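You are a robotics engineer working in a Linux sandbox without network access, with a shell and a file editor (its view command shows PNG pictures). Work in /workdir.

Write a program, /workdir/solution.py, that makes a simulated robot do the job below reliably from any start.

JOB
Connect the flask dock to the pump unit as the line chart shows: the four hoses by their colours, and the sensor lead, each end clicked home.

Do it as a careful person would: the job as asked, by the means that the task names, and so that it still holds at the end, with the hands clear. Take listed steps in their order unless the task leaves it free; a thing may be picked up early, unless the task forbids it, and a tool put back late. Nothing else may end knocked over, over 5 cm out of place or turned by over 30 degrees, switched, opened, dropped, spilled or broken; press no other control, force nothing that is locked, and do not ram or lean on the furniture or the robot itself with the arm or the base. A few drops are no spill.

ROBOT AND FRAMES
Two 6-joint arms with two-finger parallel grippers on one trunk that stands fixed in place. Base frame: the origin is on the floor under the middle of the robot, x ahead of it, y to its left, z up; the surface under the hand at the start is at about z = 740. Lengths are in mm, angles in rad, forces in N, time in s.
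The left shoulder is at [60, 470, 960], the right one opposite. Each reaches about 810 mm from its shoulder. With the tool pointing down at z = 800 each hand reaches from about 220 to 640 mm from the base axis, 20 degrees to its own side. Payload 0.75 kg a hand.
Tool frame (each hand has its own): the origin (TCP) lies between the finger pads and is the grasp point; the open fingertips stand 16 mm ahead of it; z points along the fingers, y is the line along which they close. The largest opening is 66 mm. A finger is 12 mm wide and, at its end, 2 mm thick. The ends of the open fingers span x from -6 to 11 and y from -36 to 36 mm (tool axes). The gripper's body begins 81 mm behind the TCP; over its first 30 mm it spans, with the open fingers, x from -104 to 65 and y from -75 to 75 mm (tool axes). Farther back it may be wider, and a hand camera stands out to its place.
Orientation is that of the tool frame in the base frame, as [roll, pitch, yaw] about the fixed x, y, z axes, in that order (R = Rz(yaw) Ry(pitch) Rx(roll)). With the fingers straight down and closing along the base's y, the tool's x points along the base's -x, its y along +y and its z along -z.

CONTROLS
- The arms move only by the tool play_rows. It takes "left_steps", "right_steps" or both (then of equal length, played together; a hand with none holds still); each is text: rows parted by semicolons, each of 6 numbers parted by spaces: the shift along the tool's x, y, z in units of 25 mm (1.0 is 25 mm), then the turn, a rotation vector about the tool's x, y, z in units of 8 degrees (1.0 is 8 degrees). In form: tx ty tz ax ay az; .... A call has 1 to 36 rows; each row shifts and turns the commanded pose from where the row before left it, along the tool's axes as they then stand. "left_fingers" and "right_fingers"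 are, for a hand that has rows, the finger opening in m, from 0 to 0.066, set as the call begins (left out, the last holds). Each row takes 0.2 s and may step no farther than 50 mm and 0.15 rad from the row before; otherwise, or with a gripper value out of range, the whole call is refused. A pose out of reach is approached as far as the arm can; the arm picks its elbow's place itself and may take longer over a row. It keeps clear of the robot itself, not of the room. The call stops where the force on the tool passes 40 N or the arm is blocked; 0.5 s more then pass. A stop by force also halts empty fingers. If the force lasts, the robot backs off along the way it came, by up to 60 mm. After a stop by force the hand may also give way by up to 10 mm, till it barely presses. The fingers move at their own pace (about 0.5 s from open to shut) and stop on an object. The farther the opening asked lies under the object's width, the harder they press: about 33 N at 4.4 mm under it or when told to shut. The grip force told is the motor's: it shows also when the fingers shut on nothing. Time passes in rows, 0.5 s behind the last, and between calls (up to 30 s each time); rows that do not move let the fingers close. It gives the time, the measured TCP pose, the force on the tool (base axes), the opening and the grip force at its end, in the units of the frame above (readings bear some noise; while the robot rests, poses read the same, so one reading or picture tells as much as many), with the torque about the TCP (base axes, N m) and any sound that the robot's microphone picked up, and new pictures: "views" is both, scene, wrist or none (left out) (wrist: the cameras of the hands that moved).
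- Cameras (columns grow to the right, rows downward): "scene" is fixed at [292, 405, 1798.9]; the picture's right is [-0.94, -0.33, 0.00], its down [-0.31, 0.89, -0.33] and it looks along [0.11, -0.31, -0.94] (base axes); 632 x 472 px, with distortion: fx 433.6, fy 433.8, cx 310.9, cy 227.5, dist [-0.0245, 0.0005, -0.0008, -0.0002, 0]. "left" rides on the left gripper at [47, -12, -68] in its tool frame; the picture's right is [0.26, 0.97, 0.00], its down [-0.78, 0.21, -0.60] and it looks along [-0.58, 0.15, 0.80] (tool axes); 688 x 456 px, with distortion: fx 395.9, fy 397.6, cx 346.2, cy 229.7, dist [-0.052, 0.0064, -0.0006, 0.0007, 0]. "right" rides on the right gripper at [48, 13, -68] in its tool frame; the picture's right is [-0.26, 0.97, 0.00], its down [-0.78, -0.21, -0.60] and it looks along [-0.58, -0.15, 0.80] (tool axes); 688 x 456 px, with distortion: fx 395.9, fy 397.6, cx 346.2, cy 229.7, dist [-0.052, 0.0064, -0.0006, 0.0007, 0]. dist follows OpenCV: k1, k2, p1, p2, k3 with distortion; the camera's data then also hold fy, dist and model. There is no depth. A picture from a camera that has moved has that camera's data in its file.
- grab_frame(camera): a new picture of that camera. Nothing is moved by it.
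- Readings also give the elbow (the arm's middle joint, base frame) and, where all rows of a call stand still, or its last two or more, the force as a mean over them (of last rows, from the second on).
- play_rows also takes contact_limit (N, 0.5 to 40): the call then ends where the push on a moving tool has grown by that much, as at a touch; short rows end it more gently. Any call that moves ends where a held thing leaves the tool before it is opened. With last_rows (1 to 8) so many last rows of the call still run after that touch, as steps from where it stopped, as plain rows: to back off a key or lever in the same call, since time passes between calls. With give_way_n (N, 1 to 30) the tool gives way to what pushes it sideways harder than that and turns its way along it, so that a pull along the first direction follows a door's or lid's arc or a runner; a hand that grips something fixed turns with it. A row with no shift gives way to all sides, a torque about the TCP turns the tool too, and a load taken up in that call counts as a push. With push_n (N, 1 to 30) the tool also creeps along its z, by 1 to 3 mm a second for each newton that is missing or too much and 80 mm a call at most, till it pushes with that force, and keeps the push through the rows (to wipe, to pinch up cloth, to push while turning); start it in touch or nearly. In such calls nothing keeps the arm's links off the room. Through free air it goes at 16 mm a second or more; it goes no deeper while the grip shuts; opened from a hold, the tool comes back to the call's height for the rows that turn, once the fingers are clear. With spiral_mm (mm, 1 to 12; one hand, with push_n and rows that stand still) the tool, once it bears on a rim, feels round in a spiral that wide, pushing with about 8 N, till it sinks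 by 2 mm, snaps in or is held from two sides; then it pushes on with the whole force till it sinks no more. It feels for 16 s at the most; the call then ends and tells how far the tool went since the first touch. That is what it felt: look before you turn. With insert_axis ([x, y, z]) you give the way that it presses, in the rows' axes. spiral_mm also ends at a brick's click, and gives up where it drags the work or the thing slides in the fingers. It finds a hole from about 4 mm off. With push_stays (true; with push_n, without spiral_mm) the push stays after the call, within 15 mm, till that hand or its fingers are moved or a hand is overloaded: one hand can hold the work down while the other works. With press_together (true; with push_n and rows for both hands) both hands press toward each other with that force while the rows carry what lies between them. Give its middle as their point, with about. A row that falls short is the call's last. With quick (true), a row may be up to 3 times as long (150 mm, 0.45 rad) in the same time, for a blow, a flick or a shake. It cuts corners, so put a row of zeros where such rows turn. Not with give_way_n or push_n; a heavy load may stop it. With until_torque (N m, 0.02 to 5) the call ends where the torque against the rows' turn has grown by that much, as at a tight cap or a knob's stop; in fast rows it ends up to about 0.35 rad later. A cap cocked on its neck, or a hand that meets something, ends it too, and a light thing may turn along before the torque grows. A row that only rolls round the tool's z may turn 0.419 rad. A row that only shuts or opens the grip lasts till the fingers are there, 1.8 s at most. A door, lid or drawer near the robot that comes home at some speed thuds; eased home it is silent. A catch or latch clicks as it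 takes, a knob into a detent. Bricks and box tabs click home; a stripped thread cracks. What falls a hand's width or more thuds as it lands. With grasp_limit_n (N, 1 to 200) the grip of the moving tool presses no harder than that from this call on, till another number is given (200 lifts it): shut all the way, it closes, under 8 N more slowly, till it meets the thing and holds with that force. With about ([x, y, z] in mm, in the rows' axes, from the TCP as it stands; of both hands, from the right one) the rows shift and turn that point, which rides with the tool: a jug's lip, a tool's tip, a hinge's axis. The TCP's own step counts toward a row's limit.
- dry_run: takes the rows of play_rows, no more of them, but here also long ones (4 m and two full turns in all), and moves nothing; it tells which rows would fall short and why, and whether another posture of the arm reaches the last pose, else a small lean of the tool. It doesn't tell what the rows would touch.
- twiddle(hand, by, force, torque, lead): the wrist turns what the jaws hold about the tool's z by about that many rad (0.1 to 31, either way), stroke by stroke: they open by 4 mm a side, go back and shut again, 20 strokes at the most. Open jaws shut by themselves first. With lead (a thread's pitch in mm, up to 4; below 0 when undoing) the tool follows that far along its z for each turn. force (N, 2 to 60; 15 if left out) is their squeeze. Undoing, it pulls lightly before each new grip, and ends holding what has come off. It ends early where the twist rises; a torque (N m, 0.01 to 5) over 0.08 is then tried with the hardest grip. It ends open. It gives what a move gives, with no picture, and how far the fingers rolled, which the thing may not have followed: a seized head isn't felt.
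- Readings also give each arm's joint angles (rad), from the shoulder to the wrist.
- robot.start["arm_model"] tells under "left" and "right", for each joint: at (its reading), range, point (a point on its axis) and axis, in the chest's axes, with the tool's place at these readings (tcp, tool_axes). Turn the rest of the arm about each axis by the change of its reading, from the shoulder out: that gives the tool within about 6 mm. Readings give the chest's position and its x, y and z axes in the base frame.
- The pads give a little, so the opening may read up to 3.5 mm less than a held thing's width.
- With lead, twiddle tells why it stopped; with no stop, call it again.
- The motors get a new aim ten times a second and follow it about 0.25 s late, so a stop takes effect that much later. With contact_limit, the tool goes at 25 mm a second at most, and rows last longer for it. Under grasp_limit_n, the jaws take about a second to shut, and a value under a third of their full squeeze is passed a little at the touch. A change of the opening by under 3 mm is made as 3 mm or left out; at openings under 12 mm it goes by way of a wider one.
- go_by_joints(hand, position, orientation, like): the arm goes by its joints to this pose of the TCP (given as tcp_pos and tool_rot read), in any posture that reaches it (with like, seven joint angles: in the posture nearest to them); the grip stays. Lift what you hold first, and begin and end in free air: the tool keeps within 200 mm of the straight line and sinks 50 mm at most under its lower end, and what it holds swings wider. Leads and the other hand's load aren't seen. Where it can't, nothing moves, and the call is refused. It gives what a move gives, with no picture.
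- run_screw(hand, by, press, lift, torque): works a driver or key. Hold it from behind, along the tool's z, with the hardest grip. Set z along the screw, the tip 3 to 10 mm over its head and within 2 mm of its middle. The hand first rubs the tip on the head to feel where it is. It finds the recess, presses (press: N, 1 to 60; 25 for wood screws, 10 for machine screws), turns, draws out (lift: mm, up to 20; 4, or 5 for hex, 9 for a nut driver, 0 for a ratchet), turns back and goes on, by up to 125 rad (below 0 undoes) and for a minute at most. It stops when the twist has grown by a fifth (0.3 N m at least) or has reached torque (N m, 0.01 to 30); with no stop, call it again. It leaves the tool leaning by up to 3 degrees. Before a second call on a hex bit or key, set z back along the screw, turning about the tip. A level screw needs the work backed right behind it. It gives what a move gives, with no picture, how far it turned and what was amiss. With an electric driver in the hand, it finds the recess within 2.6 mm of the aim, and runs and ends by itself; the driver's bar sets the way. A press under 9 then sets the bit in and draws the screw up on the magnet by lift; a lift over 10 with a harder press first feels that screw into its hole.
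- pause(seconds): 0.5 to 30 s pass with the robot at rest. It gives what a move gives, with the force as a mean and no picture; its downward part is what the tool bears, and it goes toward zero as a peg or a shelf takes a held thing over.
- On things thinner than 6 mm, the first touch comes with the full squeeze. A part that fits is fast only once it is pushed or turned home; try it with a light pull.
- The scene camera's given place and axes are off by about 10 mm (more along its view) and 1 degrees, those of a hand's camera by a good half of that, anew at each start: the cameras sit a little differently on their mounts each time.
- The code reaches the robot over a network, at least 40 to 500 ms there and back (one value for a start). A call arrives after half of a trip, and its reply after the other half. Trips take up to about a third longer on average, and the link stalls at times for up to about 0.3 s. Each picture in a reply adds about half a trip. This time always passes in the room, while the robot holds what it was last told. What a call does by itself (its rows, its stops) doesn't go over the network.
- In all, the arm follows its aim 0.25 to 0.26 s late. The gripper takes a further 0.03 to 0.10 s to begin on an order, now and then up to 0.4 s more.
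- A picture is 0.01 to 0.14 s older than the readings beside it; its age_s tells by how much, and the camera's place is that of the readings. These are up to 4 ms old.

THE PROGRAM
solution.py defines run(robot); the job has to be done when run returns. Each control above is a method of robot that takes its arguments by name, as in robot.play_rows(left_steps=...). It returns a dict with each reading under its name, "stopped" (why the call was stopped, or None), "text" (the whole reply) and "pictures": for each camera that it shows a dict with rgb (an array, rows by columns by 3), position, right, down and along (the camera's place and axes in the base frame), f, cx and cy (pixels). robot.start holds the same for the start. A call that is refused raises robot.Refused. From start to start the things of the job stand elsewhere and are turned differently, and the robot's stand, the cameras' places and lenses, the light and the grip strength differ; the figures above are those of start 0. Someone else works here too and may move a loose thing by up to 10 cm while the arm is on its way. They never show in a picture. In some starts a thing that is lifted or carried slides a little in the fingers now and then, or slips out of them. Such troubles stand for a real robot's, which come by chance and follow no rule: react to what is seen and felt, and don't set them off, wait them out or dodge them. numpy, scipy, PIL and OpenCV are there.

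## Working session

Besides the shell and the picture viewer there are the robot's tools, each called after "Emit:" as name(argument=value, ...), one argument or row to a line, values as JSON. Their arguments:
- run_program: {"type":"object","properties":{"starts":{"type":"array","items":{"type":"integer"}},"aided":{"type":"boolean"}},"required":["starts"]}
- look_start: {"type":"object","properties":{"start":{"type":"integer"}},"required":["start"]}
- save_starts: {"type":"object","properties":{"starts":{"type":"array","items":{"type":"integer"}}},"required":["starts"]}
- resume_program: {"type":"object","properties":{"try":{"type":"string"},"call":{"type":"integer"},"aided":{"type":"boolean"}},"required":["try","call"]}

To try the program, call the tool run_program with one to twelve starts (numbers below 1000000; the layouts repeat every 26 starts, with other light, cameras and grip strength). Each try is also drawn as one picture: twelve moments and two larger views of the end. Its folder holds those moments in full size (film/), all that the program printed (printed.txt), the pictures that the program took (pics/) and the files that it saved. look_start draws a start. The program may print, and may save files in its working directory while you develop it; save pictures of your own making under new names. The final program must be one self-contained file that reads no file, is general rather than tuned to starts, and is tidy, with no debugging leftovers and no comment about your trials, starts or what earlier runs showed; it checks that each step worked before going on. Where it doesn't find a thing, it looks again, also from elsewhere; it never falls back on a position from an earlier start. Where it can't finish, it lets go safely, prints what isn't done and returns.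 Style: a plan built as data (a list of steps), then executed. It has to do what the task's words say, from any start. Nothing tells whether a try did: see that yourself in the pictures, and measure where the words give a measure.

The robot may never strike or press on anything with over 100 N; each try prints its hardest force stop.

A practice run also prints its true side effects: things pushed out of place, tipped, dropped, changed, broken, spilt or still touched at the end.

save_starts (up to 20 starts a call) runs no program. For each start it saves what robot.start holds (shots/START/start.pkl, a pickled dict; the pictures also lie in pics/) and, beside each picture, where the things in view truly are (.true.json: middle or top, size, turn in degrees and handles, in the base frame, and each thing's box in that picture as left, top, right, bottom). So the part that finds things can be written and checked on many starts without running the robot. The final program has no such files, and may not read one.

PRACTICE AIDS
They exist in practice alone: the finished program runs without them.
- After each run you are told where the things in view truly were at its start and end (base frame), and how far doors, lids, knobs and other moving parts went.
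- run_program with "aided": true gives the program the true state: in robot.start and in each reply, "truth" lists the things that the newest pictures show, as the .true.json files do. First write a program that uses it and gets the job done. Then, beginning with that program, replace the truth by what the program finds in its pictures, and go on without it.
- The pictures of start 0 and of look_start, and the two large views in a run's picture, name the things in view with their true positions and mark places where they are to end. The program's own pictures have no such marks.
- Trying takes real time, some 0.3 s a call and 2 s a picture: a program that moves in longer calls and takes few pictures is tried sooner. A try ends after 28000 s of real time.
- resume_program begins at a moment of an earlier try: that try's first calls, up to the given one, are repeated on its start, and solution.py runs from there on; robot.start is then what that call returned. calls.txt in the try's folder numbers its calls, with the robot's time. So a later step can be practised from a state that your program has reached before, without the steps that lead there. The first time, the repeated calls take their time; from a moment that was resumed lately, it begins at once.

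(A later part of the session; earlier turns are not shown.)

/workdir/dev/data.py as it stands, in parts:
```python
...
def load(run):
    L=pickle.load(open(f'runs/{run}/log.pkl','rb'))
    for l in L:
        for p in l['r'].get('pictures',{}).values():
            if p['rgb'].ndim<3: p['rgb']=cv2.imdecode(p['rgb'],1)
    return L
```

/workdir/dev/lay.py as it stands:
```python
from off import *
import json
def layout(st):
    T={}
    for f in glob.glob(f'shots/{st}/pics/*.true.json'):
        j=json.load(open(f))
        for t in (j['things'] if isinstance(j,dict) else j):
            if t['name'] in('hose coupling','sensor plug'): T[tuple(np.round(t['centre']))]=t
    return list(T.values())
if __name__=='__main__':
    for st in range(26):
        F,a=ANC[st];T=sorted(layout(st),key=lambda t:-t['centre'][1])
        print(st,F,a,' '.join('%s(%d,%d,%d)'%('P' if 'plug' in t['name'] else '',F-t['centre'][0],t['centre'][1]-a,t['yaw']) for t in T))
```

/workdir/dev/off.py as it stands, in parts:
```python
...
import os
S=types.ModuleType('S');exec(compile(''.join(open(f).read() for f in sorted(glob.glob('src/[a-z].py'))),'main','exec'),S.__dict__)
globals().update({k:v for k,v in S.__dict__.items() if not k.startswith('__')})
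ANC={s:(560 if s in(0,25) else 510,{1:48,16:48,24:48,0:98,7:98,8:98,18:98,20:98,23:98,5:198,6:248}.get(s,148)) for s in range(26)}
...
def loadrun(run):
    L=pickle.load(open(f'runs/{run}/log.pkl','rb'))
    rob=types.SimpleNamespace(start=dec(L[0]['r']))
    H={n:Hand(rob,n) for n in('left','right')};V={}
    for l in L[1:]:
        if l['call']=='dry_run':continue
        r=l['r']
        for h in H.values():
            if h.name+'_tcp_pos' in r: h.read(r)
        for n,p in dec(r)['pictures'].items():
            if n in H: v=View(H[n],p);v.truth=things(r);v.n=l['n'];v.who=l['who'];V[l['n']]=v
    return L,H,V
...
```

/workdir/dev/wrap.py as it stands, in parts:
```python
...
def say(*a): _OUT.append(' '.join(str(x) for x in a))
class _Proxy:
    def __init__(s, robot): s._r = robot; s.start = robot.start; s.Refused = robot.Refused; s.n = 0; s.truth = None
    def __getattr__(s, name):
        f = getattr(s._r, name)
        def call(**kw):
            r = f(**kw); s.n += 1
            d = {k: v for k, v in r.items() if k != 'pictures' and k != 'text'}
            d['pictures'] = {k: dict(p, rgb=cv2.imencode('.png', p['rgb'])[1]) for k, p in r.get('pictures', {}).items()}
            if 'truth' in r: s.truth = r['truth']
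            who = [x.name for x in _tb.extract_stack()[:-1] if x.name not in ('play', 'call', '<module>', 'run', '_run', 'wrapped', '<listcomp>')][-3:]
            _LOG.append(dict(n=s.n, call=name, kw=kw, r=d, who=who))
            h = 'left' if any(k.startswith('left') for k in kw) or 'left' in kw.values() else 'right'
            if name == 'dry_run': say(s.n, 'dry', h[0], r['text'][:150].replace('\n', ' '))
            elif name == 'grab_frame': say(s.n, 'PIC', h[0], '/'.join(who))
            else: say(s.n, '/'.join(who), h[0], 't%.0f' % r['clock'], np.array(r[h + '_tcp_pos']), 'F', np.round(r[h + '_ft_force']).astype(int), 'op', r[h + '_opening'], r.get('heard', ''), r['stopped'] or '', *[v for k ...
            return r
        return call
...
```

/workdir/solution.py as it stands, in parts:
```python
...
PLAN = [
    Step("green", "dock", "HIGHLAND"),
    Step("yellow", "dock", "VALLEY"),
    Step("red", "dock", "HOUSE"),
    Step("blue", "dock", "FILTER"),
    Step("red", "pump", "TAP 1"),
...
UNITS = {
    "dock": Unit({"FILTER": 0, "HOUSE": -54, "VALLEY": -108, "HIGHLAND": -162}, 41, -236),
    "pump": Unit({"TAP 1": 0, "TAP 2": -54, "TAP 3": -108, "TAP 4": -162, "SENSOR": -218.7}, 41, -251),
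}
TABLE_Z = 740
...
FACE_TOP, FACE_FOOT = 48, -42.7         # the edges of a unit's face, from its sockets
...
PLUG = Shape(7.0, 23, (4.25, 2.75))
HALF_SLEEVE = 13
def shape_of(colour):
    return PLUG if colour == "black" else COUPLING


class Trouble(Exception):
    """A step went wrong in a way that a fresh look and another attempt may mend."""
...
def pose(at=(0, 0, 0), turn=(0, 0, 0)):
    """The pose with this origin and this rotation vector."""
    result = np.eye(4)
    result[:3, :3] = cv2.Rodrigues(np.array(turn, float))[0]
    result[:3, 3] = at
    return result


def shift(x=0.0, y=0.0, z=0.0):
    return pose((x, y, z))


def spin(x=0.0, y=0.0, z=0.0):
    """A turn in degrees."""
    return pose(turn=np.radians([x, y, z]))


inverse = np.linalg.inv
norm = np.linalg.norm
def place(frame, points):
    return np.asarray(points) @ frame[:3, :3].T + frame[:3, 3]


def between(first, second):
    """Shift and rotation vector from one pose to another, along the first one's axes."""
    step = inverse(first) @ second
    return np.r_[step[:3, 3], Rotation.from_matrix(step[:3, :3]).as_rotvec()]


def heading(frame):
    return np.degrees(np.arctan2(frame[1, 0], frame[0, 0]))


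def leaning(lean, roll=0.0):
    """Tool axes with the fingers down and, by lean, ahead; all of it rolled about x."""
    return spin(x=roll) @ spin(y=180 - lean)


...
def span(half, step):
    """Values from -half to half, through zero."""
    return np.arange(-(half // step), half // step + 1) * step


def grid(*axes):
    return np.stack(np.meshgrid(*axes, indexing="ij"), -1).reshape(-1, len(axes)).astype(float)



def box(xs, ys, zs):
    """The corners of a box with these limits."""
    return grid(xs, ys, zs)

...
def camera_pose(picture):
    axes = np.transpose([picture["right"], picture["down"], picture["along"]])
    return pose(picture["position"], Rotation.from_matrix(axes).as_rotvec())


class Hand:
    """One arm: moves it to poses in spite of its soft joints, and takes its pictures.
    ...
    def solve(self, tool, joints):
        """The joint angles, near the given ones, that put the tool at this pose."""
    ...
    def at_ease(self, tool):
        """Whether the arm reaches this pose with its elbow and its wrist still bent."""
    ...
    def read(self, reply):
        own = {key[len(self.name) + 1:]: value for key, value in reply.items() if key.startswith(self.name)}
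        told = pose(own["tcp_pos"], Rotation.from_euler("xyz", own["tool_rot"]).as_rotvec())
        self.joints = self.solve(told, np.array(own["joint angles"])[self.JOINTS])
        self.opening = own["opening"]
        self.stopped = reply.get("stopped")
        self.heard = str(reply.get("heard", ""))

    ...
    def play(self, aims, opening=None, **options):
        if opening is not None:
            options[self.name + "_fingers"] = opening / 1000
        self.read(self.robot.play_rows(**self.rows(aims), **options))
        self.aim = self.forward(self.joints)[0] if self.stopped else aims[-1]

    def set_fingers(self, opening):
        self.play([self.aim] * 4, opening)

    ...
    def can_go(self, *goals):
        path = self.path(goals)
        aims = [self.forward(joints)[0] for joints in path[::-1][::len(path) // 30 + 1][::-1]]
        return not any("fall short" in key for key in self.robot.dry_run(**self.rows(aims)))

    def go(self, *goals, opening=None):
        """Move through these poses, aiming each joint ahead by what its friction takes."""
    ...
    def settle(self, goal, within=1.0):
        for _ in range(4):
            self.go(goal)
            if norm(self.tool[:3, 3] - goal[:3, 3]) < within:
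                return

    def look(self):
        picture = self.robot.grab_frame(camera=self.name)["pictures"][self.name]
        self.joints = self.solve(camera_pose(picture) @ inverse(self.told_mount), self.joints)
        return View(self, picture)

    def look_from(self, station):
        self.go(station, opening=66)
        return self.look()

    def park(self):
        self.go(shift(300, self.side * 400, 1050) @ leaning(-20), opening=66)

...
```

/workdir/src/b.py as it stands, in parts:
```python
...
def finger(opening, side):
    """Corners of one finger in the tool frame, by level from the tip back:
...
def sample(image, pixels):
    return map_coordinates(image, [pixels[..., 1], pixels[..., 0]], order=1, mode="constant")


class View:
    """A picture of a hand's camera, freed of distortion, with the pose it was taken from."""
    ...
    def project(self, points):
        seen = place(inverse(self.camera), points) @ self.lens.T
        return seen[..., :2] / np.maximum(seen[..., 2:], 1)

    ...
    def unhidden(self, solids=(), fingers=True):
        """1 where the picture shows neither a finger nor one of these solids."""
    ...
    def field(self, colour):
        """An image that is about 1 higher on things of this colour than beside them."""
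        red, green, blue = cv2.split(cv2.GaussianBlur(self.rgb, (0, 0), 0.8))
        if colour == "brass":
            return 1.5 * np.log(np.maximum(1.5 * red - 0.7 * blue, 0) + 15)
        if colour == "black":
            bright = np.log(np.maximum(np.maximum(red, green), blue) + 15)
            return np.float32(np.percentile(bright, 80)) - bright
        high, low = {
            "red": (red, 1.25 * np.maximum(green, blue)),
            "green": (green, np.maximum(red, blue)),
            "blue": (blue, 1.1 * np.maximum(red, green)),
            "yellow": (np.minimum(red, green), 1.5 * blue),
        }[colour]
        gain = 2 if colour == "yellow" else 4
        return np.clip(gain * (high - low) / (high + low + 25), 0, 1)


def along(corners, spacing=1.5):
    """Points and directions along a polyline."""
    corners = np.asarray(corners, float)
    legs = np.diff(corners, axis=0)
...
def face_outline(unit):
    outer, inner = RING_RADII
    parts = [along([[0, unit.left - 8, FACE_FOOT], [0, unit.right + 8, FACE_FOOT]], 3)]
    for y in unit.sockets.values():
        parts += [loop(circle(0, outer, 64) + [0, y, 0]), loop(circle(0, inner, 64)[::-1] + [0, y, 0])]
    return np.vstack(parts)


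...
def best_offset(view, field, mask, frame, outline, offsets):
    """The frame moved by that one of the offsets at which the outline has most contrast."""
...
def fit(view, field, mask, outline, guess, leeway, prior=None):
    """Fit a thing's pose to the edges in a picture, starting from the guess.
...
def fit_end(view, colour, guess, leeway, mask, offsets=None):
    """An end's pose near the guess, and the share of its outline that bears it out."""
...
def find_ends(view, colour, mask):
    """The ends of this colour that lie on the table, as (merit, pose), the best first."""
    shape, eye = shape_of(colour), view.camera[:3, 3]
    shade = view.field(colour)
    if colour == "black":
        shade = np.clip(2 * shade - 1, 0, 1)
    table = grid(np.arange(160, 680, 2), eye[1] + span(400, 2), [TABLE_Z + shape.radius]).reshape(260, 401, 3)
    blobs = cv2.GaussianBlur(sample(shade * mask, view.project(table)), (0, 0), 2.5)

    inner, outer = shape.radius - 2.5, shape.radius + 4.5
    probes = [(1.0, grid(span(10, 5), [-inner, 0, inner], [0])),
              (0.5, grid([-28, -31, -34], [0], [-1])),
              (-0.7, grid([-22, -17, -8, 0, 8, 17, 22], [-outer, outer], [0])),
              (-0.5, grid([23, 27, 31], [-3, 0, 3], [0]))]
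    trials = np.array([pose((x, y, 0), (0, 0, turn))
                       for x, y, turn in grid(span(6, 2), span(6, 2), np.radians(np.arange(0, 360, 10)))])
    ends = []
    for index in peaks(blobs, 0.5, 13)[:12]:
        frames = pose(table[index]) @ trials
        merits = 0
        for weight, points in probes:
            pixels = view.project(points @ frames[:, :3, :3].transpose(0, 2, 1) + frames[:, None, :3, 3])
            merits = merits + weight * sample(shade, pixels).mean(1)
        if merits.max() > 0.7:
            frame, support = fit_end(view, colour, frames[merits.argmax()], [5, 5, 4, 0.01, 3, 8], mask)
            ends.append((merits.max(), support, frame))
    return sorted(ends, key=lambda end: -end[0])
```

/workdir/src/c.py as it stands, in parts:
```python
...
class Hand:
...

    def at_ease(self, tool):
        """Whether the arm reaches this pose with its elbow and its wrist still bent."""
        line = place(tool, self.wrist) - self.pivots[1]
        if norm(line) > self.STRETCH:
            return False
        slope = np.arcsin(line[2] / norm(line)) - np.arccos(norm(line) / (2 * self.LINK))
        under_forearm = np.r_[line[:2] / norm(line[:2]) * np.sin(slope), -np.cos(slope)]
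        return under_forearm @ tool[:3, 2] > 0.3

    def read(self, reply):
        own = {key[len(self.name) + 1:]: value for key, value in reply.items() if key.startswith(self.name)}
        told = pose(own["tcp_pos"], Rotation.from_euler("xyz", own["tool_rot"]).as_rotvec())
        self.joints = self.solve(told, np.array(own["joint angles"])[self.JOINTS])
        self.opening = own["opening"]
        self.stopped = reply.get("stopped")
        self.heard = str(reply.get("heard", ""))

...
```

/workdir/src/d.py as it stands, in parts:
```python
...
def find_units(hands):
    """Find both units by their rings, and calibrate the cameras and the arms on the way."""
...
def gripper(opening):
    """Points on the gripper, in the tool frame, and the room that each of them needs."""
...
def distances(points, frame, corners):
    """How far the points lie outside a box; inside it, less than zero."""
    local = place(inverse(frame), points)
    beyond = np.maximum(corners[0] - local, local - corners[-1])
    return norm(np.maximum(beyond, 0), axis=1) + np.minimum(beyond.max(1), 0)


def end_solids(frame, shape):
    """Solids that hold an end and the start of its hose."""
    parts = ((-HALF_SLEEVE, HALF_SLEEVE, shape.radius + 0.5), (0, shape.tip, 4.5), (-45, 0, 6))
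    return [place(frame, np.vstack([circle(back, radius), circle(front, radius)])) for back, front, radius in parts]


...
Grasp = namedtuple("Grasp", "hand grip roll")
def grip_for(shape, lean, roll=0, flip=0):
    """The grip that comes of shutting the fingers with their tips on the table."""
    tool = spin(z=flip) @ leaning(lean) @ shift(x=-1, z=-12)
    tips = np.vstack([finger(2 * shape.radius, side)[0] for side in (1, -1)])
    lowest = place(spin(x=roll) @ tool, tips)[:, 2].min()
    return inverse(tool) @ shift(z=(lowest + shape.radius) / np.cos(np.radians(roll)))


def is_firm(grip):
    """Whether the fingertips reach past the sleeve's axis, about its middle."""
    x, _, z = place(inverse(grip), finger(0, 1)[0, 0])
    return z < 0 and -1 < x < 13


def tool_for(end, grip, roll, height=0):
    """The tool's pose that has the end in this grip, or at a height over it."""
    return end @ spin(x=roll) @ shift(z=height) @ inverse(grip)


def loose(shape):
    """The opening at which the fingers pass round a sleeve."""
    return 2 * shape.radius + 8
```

```bash
cd /workdir; cat > src/e.py <<'E'

# --------------------------------------------------------------------------- the work

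class Job:
    TABLE = grid(np.arange(160, 680, 4), np.arange(-700, 900, 4), [TABLE_Z + 3]).reshape(130, 400, 3)
    STATIONS = [shift(x, y, z) @ leaning(lean)
                for x, z, lean in ((300, 1040, -20), (380, 980, -25))
                for y in (70, 230, 390, 550, -70, -230, -390)]
    CARRY_Z = 812
    ATTEMPTS = 8

    def __init__(self, robot):
        self.robot = robot
        self.hands = [Hand(robot, "left"), Hand(robot, "right")]
        self.busy = None                                    # the hand that is not parked
        self.units = {}
        self.ends = {step.colour: [] for step in PLAN}      # where loose ends were last seen
        self.clutter = np.full(self.TABLE.shape[:2], 0.3, np.float32)
        self.done = []

    def use(self, hand):
        if self.busy not in (None, hand):
            self.busy.park()
        self.busy = hand
        return hand

    def socket(self, step):
        return self.units[step.unit] @ shift(y=UNITS[step.unit].sockets[step.socket])

    def loose_count(self, colour):
        return sum(step.colour == colour and step not in self.done for step in PLAN)

    # ---- what is in the way

    def obstacles(self):
        """The fixed things, as pairs of a frame and a box in it."""
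        boxes = []
        for name, frame in self.units.items():
            width = UNITS[name].right, UNITS[name].left
            boxes += [(frame, box((0, 130), width, (-45, FACE_TOP))),
                      (frame, box((28, 85), width, (0, FACE_TOP + 19)))]
        return boxes + [(self.socket(step), box((-42, 0), (-9, 9), (-9, 9))) for step in self.done]

    def room(self, tool, opening):
        """The least distance that the gripper would have to spare at this pose."""
        points, needs = gripper(opening)
        points = place(tool, points)
        spare = np.min([distances(points, *obstacle) for obstacle in self.obstacles()], axis=0) - needs
        return min(spare.min(), (points[:, 2] - TABLE_Z - 2 * needs)[needs > 3].min())

    def insertion_roll(self, hand, step, grip):
        """The least roll with which this hand can push the end home in this grip, or None."""
        if is_firm(grip):
            home = self.socket(step) @ shift(x=-HALF_SLEEVE)
            for roll in sorted(span(36, 6), key=abs):
                tool = tool_for(home, grip, roll)
                if hand.at_ease(tool) and self.room(tool, loose(shape_of(step.colour))) > 1:
                    return roll
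        return None

    def grasps(self, step, end, hands):
        """The ways to take this end, each with its cost, the best first."""
        shape, options = shape_of(step.colour), []
        for hand, flip, lean, roll in product(hands, (0, 180), (32, 24, 12, 0, -12, -24), span(42, 7)):
            grip = grip_for(shape, lean, roll, flip)
            tool = tool_for(end, grip, roll)
            if not hand.at_ease(tool) or abs(heading(tool @ spin(y=180 + lean))) > 140:
                continue
            room = self.room(tool, loose(shape))
            if room > -5:
                second = None if flip or lean < 20 else self.insertion_roll(hand, step, grip)
                body = max(0, 172 - place(tool, gripper(0)[0])[:, 0].min())
                cost = abs(roll) + abs(lean - 24) / 2 + 12 * max(0, 3 - room) + 2 * body
                options.append((cost + (80 if second is None else abs(second)), Grasp(hand, grip, roll)))
        return sorted(options, key=lambda option: option[0])

    # ---- finding the ends

    def note(self, view):
        """Bring the loose ends and the clutter on the table up to date."""
        mask = view.unhidden([place(frame @ shift(x=10), corners) for frame, corners in self.obstacles()])
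        pixels = view.project(self.TABLE)
        shades = np.max([view.shade(colour) for colour in self.ends], axis=0)
        self.clutter = np.where(sample(mask, pixels) > 0.99, sample(shades, pixels), self.clutter)
        for colour, known in self.ends.items():
            count = self.loose_count(colour)
            found = find_ends(view, colour, mask) if count else []
            unseen = [end for end in known
                      if sample(mask, view.project(place(end, box((-35, 20), (-15, 15), (0,))))).min() < 1
                      and all(norm(between(end, other)[:3]) > 40 for other in found)]
            self.ends[colour] = (found + unseen)[:count]
            say('   ends', colour, *[(np.round(e[:3, 3]).astype(int).tolist(), round(heading(e))) for e in found]) if found else 0  # DEV

    def survey(self, station):
        self.note(self.use(self.hands[int(station[1, 3] < 0)]).look_from(station))

    def end_for(self, step):
        """Of a hose's loose ends, the left one goes to the dock and the right one to the pump."""
        choose = max if step.unit == "dock" else min
        return choose(self.ends[step.colour], key=lambda end: end[1, 3], default=None)

    def find(self, step):
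        stale = self.ends[step.colour]
        last = self.end_for(step)
        y = (self.socket(step) if last is None else last)[1, 3]
        for station in sorted(self.STATIONS, key=lambda station: (-station[2, 3], abs(station[1, 3] - y))):
            self.survey(station)
            end = self.end_for(step)
            if len(self.ends[step.colour]) == self.loose_count(step.colour) and not any(end is old for old in stale):
                break
        if end is None:
            raise Trouble(f"no loose {step.colour} end is to be seen")
        return end

    # ---- taking an end and laying it down

    def choose_grasp(self, step, end):
        for _, grasp in self.grasps(step, end, self.hands)[:20]:
            if grasp.hand.can_go(*[tool_for(end, grasp.grip, grasp.roll, height) for height in (110, 0)]):
                return grasp
        raise Trouble("neither hand can get at the end")

    def pick(self, step, end, grasp):
        """Take the end off the table, and return its pose as it lay."""
        hand, grip, roll = grasp
        shape = shape_of(step.colour)
        hover = tool_for(end, grip, roll, 45) @ shift(z=-35)
        self.use(hand).go(shift(z=50) @ hover, hover, opening=loose(shape))
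        for height, search in ((22, 20), (10, 5)):
            view = hand.look()
            offsets = grid(span(search, 1.5), span(search, 1.5), span(4, 2))
            end, support = fit_end(view, step.colour, end, [5, 5, 4, 0.01, 3, 6], view.unhidden(), offsets)
            say('   hover', end[:3, 3], '%.0f' % heading(end), 'pitch %.0f' % np.degrees(end[2, 0]), 'support %.2f' % support, _truth(end))  # DEV
            if support < 0.5:
                raise Trouble("the end does not lie where it was seen")
            hand.settle(tool_for(end, grip, roll, height), 1.5)
        hand.go(tool_for(end, grip, roll, -1))
        hand.set_fingers(0)
        self.ends[step.colour] = [other for other in self.ends[step.colour] if norm(between(end, other)[:3]) > 30]
        if not holds(hand, shape):
            raise Trouble(f"the fingers shut to {hand.opening} mm, which is not the sleeve")
        return end

    def carry(self, hand, grip, roll, goal):
        """Take the held end clear of the units' faces, and then to the goal."""
        end = hand.tool @ grip
        clear = min(frame[0, 3] for frame in self.units.values()) - 90
        raised = shift(min(0, clear - end[0, 3]), 0, self.CARRY_Z - end[2, 3]) @ hand.tool
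        above = shift(min(0, clear - goal[0, 3]), 0, self.CARRY_Z - goal[2, 3]) @ tool_for(goal, grip, roll)
        hand.go(raised, above, tool_for(goal, grip, roll))

    def free_spot(self, step, hand, grip, roll):
        """A bare place on the table, from which the end can be taken in a firm grip."""
        shape, end, socket = shape_of(step.colour), hand.tool @ grip, self.socket(step)
        clutter = cv2.GaussianBlur(self.clutter, (0, 0), 2)
        probes = grid(span(24, 8), span(12, 6), [0])
        spots = []
        for gap, y, turn in grid(np.arange(105, 220, 12), end[1, 3] + span(240, 15), span(120, 15)):
            spot = shift(socket[0, 3] - gap, y, TABLE_Z + shape.radius) @ spin(z=turn)
            cells = (place(spot, probes) - self.TABLE[0, 0])[:, 1::-1] / 4
            way = between(end, spot)
            spots.append((600 * sample(clutter, cells).mean() + 0.3 * norm(way[:3]) + 30 * norm(way[3:])
                          + 0.3 * abs(y - socket[1, 3]) + 0.3 * abs(turn), spot))
        firm = grip_for(shape, 24)
        takers = [each for each in self.hands if self.insertion_roll(each, step, firm) is not None] or self.hands
        for _, spot in sorted(spots, key=lambda spot: spot[0]):
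            tool = tool_for(spot, grip, roll)
            if (hand.at_ease(tool) and self.room(tool, loose(shape)) > 0
                    and any(each.at_ease(tool_for(spot, firm, 0)) for each in takers)):
                return spot
        raise Trouble("there is no room to lay the end down")

    def lay(self, step, hand, grip, roll):
        spot = self.free_spot(step, hand, grip, roll)
        say('   lay at', spot[:3, 3], '%.0f' % heading(spot))  # DEV
        self.carry(hand, grip, roll, shift(z=15) @ spot)
        hand.go(tool_for(shift(z=1) @ spot, grip, roll))
        hand.set_fingers(loose(shape_of(step.colour)))
        hand.go(tool_for(spot, grip, roll, 70))
        self.ends[step.colour].insert(0, spot)

    # ---- plugging in

    def measure_socket(self, view, step, guess, end, search=0):
        """The socket's pose in a picture in which this end stands before it."""
        unit = UNITS[step.unit]
        outline = face_outline(unit) - [0, unit.sockets[step.socket], 0, 0, 0, 0]
        solids = end_solids(end, shape_of(step.colour))
        for other in self.done:
            if other != step:
                home = guess @ inverse(self.socket(step)) @ self.socket(other) @ shift(x=-HALF_SLEEVE)
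                solids += end_solids(home, shape_of(other.colour))[::2]
        field, mask = view.field("brass"), view.unhidden(solids)
        start = best_offset(view, field, mask, guess, outline, grid(*[span(search, 1.5)] * 3))
        socket, hits = fit(view, field, mask, outline, start, [10, 10, 10, 1, 1, 1], guess)
        say('   socket', socket[:3, 3], np.degrees(between(self.socket(step), socket)[3:]), 'hits %d/%d' % (hits.sum(), len(hits)))  # DEV
        if hits.sum() < 25 or hits.mean() < 0.4:
            raise Trouble("the socket is not to be made out")
        return socket

    def align(self, step, hand, grip, roll):
        """Bring the tip right before the socket's mouth; return the socket's pose and the grip."""
        shape, socket = shape_of(step.colour), self.socket(step)
        self.carry(hand, grip, roll, socket @ shift(x=-shape.tip - 35, z=-3))
        for search, gap in ((12, 15), (3, 5), (2, 5), (2, 5), (2, 5)):
            view = hand.look()
            grip = measure_grip(view, step.colour, grip)
            socket = self.measure_socket(view, step, socket, hand.tool @ grip, search)
            miss = between(socket, hand.tool @ grip @ shift(x=shape.tip))
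            say('   miss', miss[:3], np.degrees(miss[4:]), _truth(hand.tool @ grip, step, -miss[0]))  # DEV
            if miss[0] > -8 and norm(miss[1:3]) < 1.2 and norm(miss[4:]) < np.radians(1.5):
                break
            hand.settle(tool_for(socket @ shift(x=-shape.tip - gap), grip, roll), 0.8)
        return socket, grip

    def insert(self, step, hand, grip, roll):
        shape = shape_of(step.colour)
        socket, grip = self.align(step, hand, grip, roll)
        hand.go(tool_for(socket @ shift(x=-shape.tip + 2), grip, roll))
        axis = (hand.tool[:3, :3].T @ socket[:3, 0]).tolist()
        for force in (20, 27):
            hand.play([hand.aim] * 3, push_n=force, spiral_mm=3, insert_axis=axis)
            say('   pushed', between(socket, hand.tool @ grip)[:3], _truth(hand.tool @ grip, step, 0))  # DEV
            if "snap" in hand.heard:
                break
        else:
            hand.go(shift(x=-45) @ hand.tool)
            raise Trouble("the end did not click home")
        self.done.append(step)
        hand.set_fingers(loose(shape))
        hand.go(tool_for(socket @ shift(x=-HALF_SLEEVE - 3), grip, roll, 25),
                tool_for(socket @ shift(x=-70), grip, roll, 90))

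    # ---- one step of the plan

    def attempt(self, step):
        end = self.find(step)
        grasp = self.choose_grasp(step, end)
        hand, grip, roll = grasp
        say('   grasp', hand.name, 'roll', roll, _grip(grip))  # DEV
        end = self.pick(step, end, grasp)
        hand.go(tool_for(end, grip, roll, 30))
        try:
            grip = measure_grip(hand.look(), step.colour, grip, 4)
            second = self.insertion_roll(hand, step, grip)
            say('   insertion roll', second)  # DEV
            if second is not None:
                self.insert(step, hand, grip, second)
        finally:
            if holds(hand, shape_of(step.colour)):
                self.lay(step, hand, grip, roll)

    def connect(self, step):
        for _ in range(self.ATTEMPTS):
            try:
                self.attempt(step)
            except Trouble as trouble:
                print(f"{step.colour} to {step.socket}: {trouble}")
                say('TROUBLE', trouble)  # DEV
                self.withdraw()
            if step in self.done:
                return

    def withdraw(self):
        hand = self.busy
        hand.set_fingers(max(hand.opening, 24))
        hand.go(hand.tool @ shift(z=-20), shift(-25, 0, 60) @ hand.tool @ shift(z=-20))

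    def urgency(self, step):
        """Ends that lie close before a face go first, while no coupling stands out over them."""
        end = self.end_for(step)
        gap = np.inf if end is None else self.socket(step)[0, 3] - end[0, 3]
        return step.colour == "black", step.unit == "pump", min(gap, 110)

    def run(self):
        self.hands[1].park()
        self.units = find_units(self.hands)
        for station in self.STATIONS[:7]:
            self.survey(station)
        pending = list(PLAN)
        while pending:
            step = min(pending, key=self.urgency)
            pending.remove(step)
            say('STEP', *step)  # DEV
            self.connect(step)
        self.busy.park()
        print("not done:", [step for step in PLAN if step not in self.done])


def run(robot):
    Job(robot).run()
E
cat >> src/d.py <<'E'


def holds(hand, shape):
    return -3.5 < hand.opening - 2 * shape.radius < 0.8


def measure_grip(view, colour, grip, search=2):
    """The grip as the picture shows it."""
    offsets = grid(span(2 * search, 1), [0], span(search, 1))
    end, support = fit_end(view, colour, view.tool @ grip, [4, 0.3, 4, 0.01, 6, 1], view.unhidden(), offsets)
    say('   grip', _grip(inverse(view.tool) @ end), 'support %.2f' % support)  # DEV
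    if support < 0.25:
        raise Trouble("the end is not to be made out in the fingers")
    return inverse(view.tool) @ end
E
python3 - <<'E'
b=open('/workdir/src/b.py').read()
b=b.replace('''        return np.clip(gain * (high - low) / (high + low + 25), 0, 1)
''','''        return np.clip(gain * (high - low) / (high + low + 25), 0, 1)

    def shade(self, colour):
        """An image that is 1 on things of this colour and 0 on the table."""
        return np.clip(2 * self.field(colour) - 1, 0, 1) if colour == "black" else self.field(colour)
''')
b=b.replace('''    shade = view.field(colour)
    if colour == "black":
        shade = np.clip(2 * shade - 1, 0, 1)
''','''    shade = view.shade(colour)
''')
b=b.replace('''lie on the table, as (merit, pose), the best first.''','''lie on the table, the clearest first.''')
b=b.replace('''            ends.append((merits.max(), support, frame))
    return sorted(ends, key=lambda end: -end[0])''','''            if support > (0.8 if shape is PLUG else 0.55):
                ends.append((merits.max() + support, frame))
    return [frame for _, frame in sorted(ends, key=lambda end: -end[0])]''')
open('/workdir/src/b.py','w').write(b)
w=open('/workdir/dev/wrap.py').read()
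w=w.replace('class _Proxy:','''def _grip(g):
    c = place(inverse(g), finger(0, 1)[0, 0])
    return 'at %s lean %.1f yaw %.1f corner %.1f %.1f' % (g[:3, 3], np.degrees(np.arctan2(g[2, 0], -g[0, 0])), np.degrees(g[1, 0]), c[0], c[2])
_ANC = None
def _truth(end, step=None, gap=0):
    T = _P.truth
    if not T: return ''
    T = [t for t in (T['things'] if isinstance(T, dict) else T) if t['name'] in ('hose coupling', 'sensor plug')]
    if not T: return ''
    t = min(T, key=lambda t: norm(np.array(t['centre']) - end[:3, 3]))
    return 'TRUE %s tilt %s' % (np.array(t['centre']).astype(int).tolist(), t.get('tilt'))
class _Proxy:''')
w=w.replace("if name == 'dry_run': say(s.n, 'dry', h[0], r['text'][:150].replace('\\n', ' '))","if name == 'dry_run': say(s.n, 'dry', h[0], r['text'][:110].replace('\\n', ' '))")
w=w.replace("'<listcomp>')","'<listcomp>', 'go', 'attempt', 'connect')").replace("[-3:]","[-2:]").replace("r['stopped'] or ''","(r['stopped'] or '')[:150]")
open('/workdir/dev/wrap.py','w').write(w)
E
cat > build.sh <<'E'
#!/bin/sh
# usage: build.sh [final | extra dev files]
cd /workdir
if [ "$1" = final ]; then cat src/[a-z].py | grep -v '# DEV$' > solution.py; else cat src/[a-z].py "$@" dev/wrap.py > solution.py; fi
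python3 -m py_compile solution.py && wc -l solution.py
E
python3 - <<'E'
o=open('/workdir/dev/off.py').read()
o=o.replace("S=types.ModuleType('S');exec(","S=types.ModuleType('S');S.say=print;S._grip=lambda g:'at %s lean %.1f yaw %.1f'%(g[:3,3],np.degrees(np.arctan2(g[2,0],-g[0,0])),np.degrees(g[1,0]));S._truth=lambda *a:'';exec(")
o=o.replace("if n in H: v=View(H[n],p)","if n in H: H[n].joints=H[n].solve(camera_pose(p)@inverse(H[n].told_mount),H[n].joints);v=View(H[n],p)")
open('/workdir/dev/off.py','w').write(o)
E
cat > dev/t7.py <<'E'
from off import *
from lay import layout
import time
for st in range(26):
    F,a=ANC[st];rob=types.SimpleNamespace(start=pickle.load(open(f'shots/{st}/start.pkl','rb')))
    J=Job(rob);J.units={'dock':shift(F,a+209,785),'pump':shift(F,a-107,785)}
    out=[];t0=time.time()
    for t in sorted(layout(st),key=lambda t:-t['centre'][1]):
        left=t['centre'][1]-a>50;plug='plug' in t['name']
        step=PLAN[8] if plug else PLAN[1] if left else PLAN[5]
        end=pose(t['centre'])@spin(z=90 if left else -90)
        G=J.grasps(step,end,J.hands)
        if not G: out.append('NONE(%d,%d)'%(F-t['centre'][0],t['centre'][1]-a));continue
        c,g=G[0];lean=np.degrees(np.arctan2(g.grip[2,0],-g.grip[0,0]));s=J.insertion_roll(g.hand,step,g.grip)
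        if g.roll or round(lean)!=24 or s is None: out.append('%s%d:%s l%d r%d %s rm%.0f'%('P'*plug,F-t['centre'][0],g.hand.name[0],round(lean),g.roll,'-' if s is None else 'ok',J.room(tool_for(end,g.grip,g.roll),loose(shape_of(step.colour)))))
    print(st,'%.1fs'%(time.time()-t0),' | '.join(out))
    if st in(0,1,2,5,6): print('    rolls',[[J.insertion_roll(h,s,grip_for(shape_of(s.colour),24)) for h in J.hands] for s in PLAN])
E
python3 dev/t7.py
```

```text
0 0.9s 88:l l24 r-7 ok rm9 | 12:l l24 r-35 - rm-3 | P57:r l-156 r0 - rm23
    rolls [[np.int64(0), None], [np.int64(0), None], [np.int64(0), None], [np.int64(0), None], [np.int64(-24), np.int64(18)], [None, np.int64(0)], [None, np.int64(0)], [None, np.int64(0)], [None, np.int64(0)]]
1 1.0s 34:l l-156 r0 - rm5 | 31:r l12 r21 - rm3 | 272:r l24 r-14 ok rm17 | 80:r l24 r14 ok rm11 | P50:r l-156 r0 - rm23
    rolls [[np.int64(0), np.int64(36)], [np.int64(0), None], [np.int64(0), None], [np.int64(0), None], [np.int64(-24), np.int64(0)], [None, np.int64(0)], [None, np.int64(0)], [None, np.int64(0)], [None, np.int64(0)]]
2 1.1s 60:l l24 r-7 ok rm9 | 44:l l24 r-21 ok rm-2 | 268:l l24 r7 ok rm21 | 236:r l32 r0 ok rm20 | 183:r l32 r0 ok rm21 | 25:r l-156 r0 - rm11 | P63:r l-156 r0 - rm23 | 118:r l32 r0 ok rm22
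    rolls [[np.int64(0), None], [np.int64(0), None], [np.int64(0), None], [np.int64(0), None], [np.int64(0), np.int64(18)], [np.int64(-12), np.int64(6)], [np.int64(-30), np.int64(0)], [None, np.int64(0)], [None, np.int64(0)]]
3 1.1s 81:l l24 r-14 ok rm12 | 245:r l32 r0 ok rm20 | 26:r l12 r28 - rm8 | 133:r l32 r0 ok rm20 | P72:r l24 r14 ok rm3 | 233:r l32 r0 ok rm20
4 1.0s 80:r l24 r14 ok rm11 | P73:r l24 r14 ok rm4 | 132:r l32 r0 ok rm20 | 93:r l32 r0 ok rm5 | 166:r l32 r0 ok rm20
5 1.1s 285:l l24 r21 ok rm14 | 47:l l24 r-21 ok rm0 | 27:r l0 r21 - rm3 | P41:r l-156 r0 - rm23 | 95:r l32 r0 ok rm10
    rolls [[np.int64(0), None], [np.int64(0), None], [np.int64(0), None], [np.int64(12), None], [np.int64(0), np.int64(36)], [np.int64(0), np.int64(18)], [np.int64(-12), np.int64(0)], [np.int64(-30), np.int64(0)], [None, np.int64(0)]]
6 1.1s 89:l l24 r-7 ok rm10 | 281:l l24 r21 ok rm14 | 21:l l24 r35 - rm4 | P23:r l-156 r0 - rm23 | 119:r l32 r0 ok rm20
    rolls [[np.int64(0), None], [np.int64(0), None], [np.int64(12), None], [None, None], [np.int64(0), None], [np.int64(0), np.int64(36)], [np.int64(0), np.int64(18)], [np.int64(-12), np.int64(0)], [np.int64(-30), np.int64(0)]]
7 1.0s 39:l l-148 r0 - rm8 | 287:l l24 r21 ok rm14 | 90:l l24 r-7 ok rm11 | P83:r l24 r7 ok rm4
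8 1.0s 292:l l24 r21 ok rm14 | 38:l l24 r-21 ok rm-3 | 279:r l24 r-14 ok rm17 | P31:r l-156 r0 - rm23 | 24:r l24 r21 ok rm9
9 1.1s 229:l l24 r7 ok rm20 | 67:l l24 r-21 ok rm11 | 103:r l32 r0 ok rm15 | 174:r l32 r0 ok rm20 | 18:r l-156 r0 - rm23
10 1.0s 285:l l24 r21 ok rm14 | 28:l l-156 r0 - rm9 | 41:l l24 r-21 ok rm-4 | 270:r l32 r-14 ok rm14 | 18:r l24 r35 - rm3 | 162:r l32 r0 ok rm20 | 118:r l32 r0 ok rm20 | P43:r l24 r7 ok rm6
11 1.0s 83:l l24 r-7 ok rm4 | 27:r l0 r21 - rm3 | 163:r l32 r0 ok rm20 | 241:r l32 r0 ok rm20 | 176:r l32 r0 ok rm20
12 1.1s 50:l l24 r-21 ok rm0 | 243:r l32 r0 ok rm20 | 158:r l32 r0 ok rm20 | 140:r l32 r0 ok rm20 | P44:r l24 r7 ok rm3 | 119:r l32 r0 ok rm20
13 1.1s 273:l l24 r14 ok rm17 | 58:l l-156 r0 - rm23 | 25:l l24 r-28 - rm-0 | 245:r l32 r0 ok rm20 | 186:r l32 r0 ok rm20 | 89:r l32 r7 ok rm9 | 125:r l32 r0 ok rm20 | P74:r l24 r14 ok rm5
14 1.1s 58:l l24 r-21 ok rm3 | 245:r l32 r0 ok rm20 | 209:r l32 r0 ok rm20 | P90:r l24 r7 ok rm11 | 150:r l32 r0 ok rm20 | 218:r l32 r0 ok rm20
15 1.0s 13:l l24 r-35 - rm-2 | 265:r l32 r-7 ok rm17 | 15:r l12 r35 - rm1 | 228:r l32 r0 ok rm20 | P38:r l-156 r0 - rm23 | 160:r l32 r0 ok rm20
16 1.1s 37:l l-156 r0 - rm23 | 282:r l24 r-21 ok rm16
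17 1.1s 284:l l24 r21 ok rm14 | 17:r l12 r35 - rm3 | 187:r l32 r0 ok rm20 | 224:r l32 r0 ok rm20 | 161:r l32 r0 ok rm20
18 1.1s 272:l l24 r14 ok rm17 | 275:r l24 r-14 ok rm17
19 1.1s 33:r l12 r21 - rm4 | P66:r l24 r14 ok rm-2 | 260:r l32 r0 ok rm20 | 200:r l32 r0 ok rm20
20 1.1s 293:l l24 r21 ok rm14 | 288:r l24 r-21 ok rm14 | P79:r l24 r14 ok rm10
21 1.0s 59:l l24 r-21 ok rm4 | 288:l l24 r21 ok rm14 | 85:l l32 r7 ok rm5 | 8:r l-156 r0 - rm7 | 218:r l32 r0 ok rm20 | 172:r l32 r0 ok rm20 | P54:r l24 r7 ok rm10
22 0.9s 47:l l24 r-21 ok rm-0 | 101:r l32 r0 ok rm13 | 19:r l-156 r0 - rm22 | 204:r l32 r0 ok rm20
23 1.0s -2:l l-156 r0 - rm23 | 35:l l-156 r0 - rm16 | 283:r l24 r-21 ok rm14 | 19:r l24 r35 - rm4
24 1.0s 30:l l-156 r0 - rm23 | P23:r l-156 r0 - rm23
25 1.0s 68:l l24 r-21 ok rm12 | 293:r l32 r0 ok rm20 | 141:r l32 r0 ok rm20 | 17:r l-156 r0 - rm23 | P56:r l-156 r0 - rm23 | 206:r l32 r0 ok rm20
```

```bash
cd /workdir; python3 - <<'E'
c=open('src/c.py').read()
old=c[c.index('    def at_ease('):c.index('    def read(')]
new='''    def at_ease(self, tool):
        """Whether the arm reaches this pose with elbow and wrist bent and the hand not turned round."""
        line = place(tool, self.wrist) - self.pivots[1]
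        if norm(line) > self.STRETCH:
            return False
        slope = np.arcsin(line[2] / norm(line)) - np.arccos(norm(line) / (2 * self.LINK))
        forearm = pose(turn=(0, 0, np.arctan2(line[1], line[0]))) @ pose(turn=(0, -slope, 0))
        seen = tool[:3, :3].T @ forearm[:3, :3]
        return seen[2, 2] < -0.15 and seen[0, 0] < 0.9 * norm(seen[:2, 0])

'''
c=c.replace(old,new);open('src/c.py','w').write(c)
e=open('src/e.py').read()
e=e.replace("(32, 24, 12, 0, -12, -24)","(32, 22, 11, 0, -11, -22)")
e=e.replace(" or abs(heading(tool @ spin(y=180 + lean))) > 140","")
e=e.replace("abs(lean - 24) / 2 + 12 * max(0, 3 - room)","abs(lean - 22) + flip / 12 + 20 * max(0, 2 - room)")
e=e.replace("grip_for(shape, 24)","grip_for(shape, 22)")
e=e.replace("for each in takers)):","for each in takers) and hand.can_go(tool)):")
open('src/e.py','w').write(e)
E
sed -i 's/round(lean)!=24/round(lean)!=22/; s/(shape_of(s.colour),24)/(shape_of(s.colour),22)/; s/print(.    rolls.,\(.*\))$/print("    rolls",str(\1).replace("np.int64",""))/' dev/t7.py; python3 dev/t7.py | cut -c1-200 | head -16; ./build.sh
```

```text
0 0.9s 88:l l22 r-7 ok rm9 | 287:l l22 r7 ok rm21 | 12:l l169 r-35 - rm-2 | P57:r l-158 r0 - rm24
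    rolls [[(0), None], [(0), None], [(0), None], [(0), None], [(-24), (18)], [None, (6)], [None, (0)], [None, (0)], [None, (0)]]
1 1.0s 34:l l-158 r0 - rm3 | 31:r l0 r21 - rm7 | 272:r l22 r-14 ok rm18 | 80:r l22 r7 ok rm1 | P50:r l-158 r0 - rm24
    rolls [[(0), (36)], [(0), None], [(0), None], [(0), None], [(-24), (0)], [None, (0)], [None, (0)], [None, (0)], [None, (0)]]
2 1.0s 44:l l-158 r-14 - rm2 | 268:l l22 r7 ok rm22 | 25:r l-158 r0 - rm9 | P63:r l-158 r0 - rm24
    rolls [[(0), None], [(0), None], [(0), None], [(0), None], [(0), (24)], [(-12), (6)], [(-30), (0)], [None, (0)], [None, (0)]]
3 1.0s 81:l l22 r-7 ok rm2 | 26:r l0 r21 - rm2 | P72:r l11 r14 - rm10 | 233:r l22 r-7 ok rm21
4 1.0s 242:l l22 r7 ok rm21 | 80:l l22 r14 ok rm11 | P73:r l11 r14 - rm11
5 1.0s 285:l l22 r21 ok rm15 | 47:l l11 r-14 - rm2 | 27:l l22 r28 ok rm2 | P41:r l-158 r0 - rm24
    rolls [[(0), None], [(0), None], [(0), None], [(0), None], [(0), (36)], [(0), (18)], [(-12), (6)], [(-30), (0)], [None, (0)]]
6 1.0s 89:l l22 r-7 ok rm10 | 281:l l22 r21 ok rm15 | 21:l l22 r28 ok rm-1 | P23:r l-158 r0 - rm24
    rolls [[(0), None], [(0), None], [(0), None], [(0), None], [(0), None], [(0), (36)], [(0), (18)], [(-18), (6)], [(-30), (0)]]
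7 1.0s 39:l l-148 r0 - rm8 | 287:l l22 r21 ok rm15 | 238:r l22 r-7 ok rm21 | P83:r l22 r7 ok rm4 | 249:r l22 r-7 ok rm21
8 1.0s 292:l l22 r21 ok rm15 | 38:l l0 r-21 - rm14 | 279:r l22 r-14 ok rm18 | P31:r l-158 r0 - rm24 | 24:r l22 r14 ok rm3
9 1.0s 67:l l22 r-14 ok rm-1 | 18:r l-158 r0 - rm23
10 1.0s 285:l l22 r21 ok rm15 | 28:l l-158 r0 - rm7 | 41:l l0 r-14 - rm4 | 270:r l22 r-14 ok rm18 | 18:r l-180 r28 - rm2 | P43:r l22 r7 ok rm7
1008 solution.py
```

Emit:
run_program(
  starts=[18],
  aided=true,
)

```text
start 18: the program crashed; ended at 1879 s after 1293 calls; force stops 7, the hardest at 44 N; side effects: line highland a on the floor; picture: runs/020_start18/film.png
truly, at the start (base frame, mm): red hose middle [341.0, -39.0, 743.0]; hose coupling middle [362.0, 258.0, 748.0], turned -5.0 degrees; hose coupling middle [320.0, -335.0, 748.0], turned -7.0 degrees; green hose middle [236.0, 42.0, 743.0]; hose coupling middle [238.0, 339.0, 748.0], turned -178.0 degrees; hose coupling middle [235.0, -255.0, 748.0], turned -12.0 degrees; blue hose middle [379.0, 121.0, 743.0]; hose coupling middle [374.0, 418.0, 748.0], turned -178.0 degrees; hose coupling middle [383.0, -175.0, 748.0], turned -169.0 degrees; yellow hose middle [300.0, 87.0, 743.0]; hose coupling middle [299.0, 384.0, 748.0], turned -177.0 degrees; hose coupling middle [302.0, -210.0, 748.0], turned -1.0 degrees; sensor lead middle [457.0, -99.0, 743.0]; sensor plug middle [426.0, -335.0, 747.0], turned 176.0 degrees
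truly, at the end (base frame, mm): red hose middle [215.0, 96.0, 742.0]; hose coupling middle [303.0, 281.0, 749.0], turned -62.0 degrees; hose coupling middle [403.0, -13.0, 749.0], turned -74.0 degrees; blue hose middle [301.0, 67.0, 747.0]; hose coupling middle [318.0, 357.0, 750.0], turned -165.0 degrees; hose coupling middle [375.0, -215.0, 749.0], turned 26.0 degrees; yellow hose middle [221.0, -55.0, 747.0]; hose coupling middle [330.0, 213.0, 749.0], turned 172.0 degrees; hose coupling middle [193.0, -346.0, 749.0], turned 1.0 degrees; sensor lead middle [457.0, -99.0, 743.0]; line chart middle [772.0, 11.0, 918.0], turned -90.0 degrees
 made out
red to TAP 1: the end does not lie where it was seen
red to TAP 1: the right hand stopped in row 2 (right hand): the force on the tool passed its limit at 44 N (the readings are from after the stop); the commanded pose is now the measured one
red to TAP 1: the socket is not to be made out
red to TAP 1: the socket is not to be made out
red to TAP 1: the socket is not to be made out
red to TAP 1: the socket is not to be made out
red to TAP 1: the socket is not to be made out
red to TAP 1: the socket is not to be made out
green to TAP 2: no loose green end is to be seen
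green to TAP 2: no loose green end is to be seen
green to TAP 2: no loose green end is to be seen
green to TAP 2: no loose green end is to be seen
green to TAP 2: no loose green end is to be seen
green to TAP 2: no loose green end is to be seen
Traceback (most recent call last):
  File "solution.py", line 1004, in run
    try: _run(p)
         ~~~~^^^
  File "solution.py", line 963, in run
    Job(robot).run()
    ~~~~~~~~~~~~~~^^
  File "solution.py", line 957, in run
    self.connect(step)
    ~~~~~~~~~~~~^^^^^^
  File "solution.py", line 928, in connect
    self.attempt(step)
    ~~~~~~~~~~~~^^^^^^
  File "solution.py", line 909, in attempt
    end = self.find(step)
  File "solution.py", line 779, in find
    self.survey(station)
    ~~~~~~~~~~~^^^^^^^^^
  File "solution.py", line 767, in survey
    self.note(self.use(self.hands[int(station[1, 3] < 0)]).look_from(station))
              ~~~~~~~~~~~~~~~~~~~~~~~~~~~~~~~~~~~~~~~~~~~~~~~~~~~~~~^^^^^^^^^
  File "solution.py", line 534, in look_from
    self.go(station, opening=66)
    ~~~~~~~^^^^^^^^^^^^^^^^^^^^^
  File "solution.py", line 515, in go
    self.play(aims[first:first + 36], opening)
    ~~~~~~~~~^^^^^^^^^^^^^^^^^^^^^^^^^^^^^^^^^
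  File "solution.py", line 482, in play
    self.read(self.robot.play_rows(**self.rows(aims), **options))
              ~~~~~~~~~~~~~~~~~~~~^^^^^^^^^^^^^^^^^^^^^^^^^^^^^^
  File "solution.py", line 987, in call
    r = f(**kw); s.n += 1
Refused: row 1 steps farther than a row can; nothing moved
```

```bash
cd /workdir; grep -n "STEP" runs/020_start18/out.txt | head -3; awk '/^STEP/{n++} n>=1' runs/020_start18/out.txt | head -50 | cut -c1-200
```

```text
71:STEP green dock HIGHLAND
312:STEP yellow dock VALLEY
578:STEP red dock HOUSE
STEP green dock HIGHLAND
51 use/park r t81 [ 302.  -410.  1048.2] F [ 0  1 -3] op 66.0  
52 survey/look_from l t82 [ 301.5  393.4 1040.4] F [ 5 -1  1] op 66.0  
53 PIC l look_from/look
   ends green ([237, 335, 746], 90)
   ends yellow ([298, 380, 747], 88)
   ends blue ([373, 415, 746], 90)
54 dry l every row is in reach
   grasp left roll 14 at [ 2.1  0.  14.6] lean 22.0 yaw 0.0 corner 6.4 -2.4
55 _run_code/pick l t89 [260.4 316.9 832.9] F [ 1 -1  0] op 25.3  
56 PIC l pick/look
   hover [236.1 343.2 744.1] 90 pitch 1 support 0.89 TRUE [238, 339, 748] tilt 90
57 pick/settle l t90 [246.5 340.2 777.1] F [ 1 -2  2] op 25.3  
58 PIC l pick/look
   hover [235.7 344.3 744.3] 89 pitch 3 support 0.87 TRUE [238, 339, 748] tilt 90
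59 pick/settle l t92 [244.3 339.6 766.4] F [-3  3  2] op 25.3  
60 pick/settle l t93 [244.3 339.8 765.9] F [-2  2  2] op 25.3  
61 pick/settle l t94 [244.1 340.2 770. ] F [ 3 -3 -3] op 25.3  
62 pick/settle l t95 [243.  341.3 765.2] F [ 1 -2  2] op 25.3  
63 _run_code/pick l t96 [242.5 342.  762.2] F [ 2  2 30] op 24.2  
64 pick/set_fingers l t98 [244.  341.6 761. ] F [ 5  1 31] op 15.2  
65 _run_module_as_main/_run_code l t99 [251.3 337.7 787.5] F [-2  1 -3] op 15.2  
66 PIC l _run_code/look
   grip at [ 8.6  0.1 12. ] lean 20.9 yaw -0.4 corner 13.5 -2.7 support 0.44
   insertion roll None
67 dry l every row is in reach
   lay at [320.  198.3 748.5] 75
68 lay/carry l t103 [323.8 206.1 770.4] F [ 1 -1  2] op 15.2  
69 _run_code/lay l t104 [324.5 205.2 761.4] F [-6  6 15] op 15.2  
70 lay/set_fingers l t106 [322.9 205.2 761.8] F [-11   9  21] op 22.1  
71 _run_code/lay l t107 [342.4 199.2 825.4] F [-1  1 -2] op 25.3  
72 survey/look_from l t111 [ 302.5  232.  1038.3] F [-1  0 -3] op 65.8  
73 PIC l look_from/look
   ends green ([317, 200, 747], 76)
   ends yellow ([297, 383, 744], 90)
   ends red ([360, 256, 747], 86)
74 dry l every row is in reach
   grasp left roll 0 at [ 1.2  0.  12.4] lean 22.0 yaw 0.0 corner 6.4 -4.8
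75 _run_code/pick l t117 [315.  189.7 831.7] F [2 0 2] op 25.3  
76 PIC l pick/look
   hover [319.8 208.2 742.8] 76 pitch -1 support 0.87 TRUE [319, 202, 749] tilt 86
77 pick/settle l t119 [321.3 206.  772.5] F [ 1 -2  1] op 25.3  
78 pick/settle l t120 [321.8 205.1 776.4] F [ 3 -4 -3] op 25.3  
79 pick/settle l t121 [322.2 206.2 773.8] F [-4  5  1] op 25.3  
80 pick/settle l t122 [321.3 207.2 777.8] F [ 4 -5 -2] op 25.3  
81 PIC l pick/look
   hover [320.  206.9 745.4] 76 pitch -2 support 0.87 TRUE [319, 202, 749] tilt 86
82 pick/settle l t123 [319.3 206.2 763.6] F [ 1 -2  1] op 25.3  
83 pick/settle l t124 [321.4 205.8 766.6] F [ 1 -1 -4] op 25.3  
84 _run_code/pick l t126 [321.6 203.3 759.1] F [-6  6 15] op 25.8  
```

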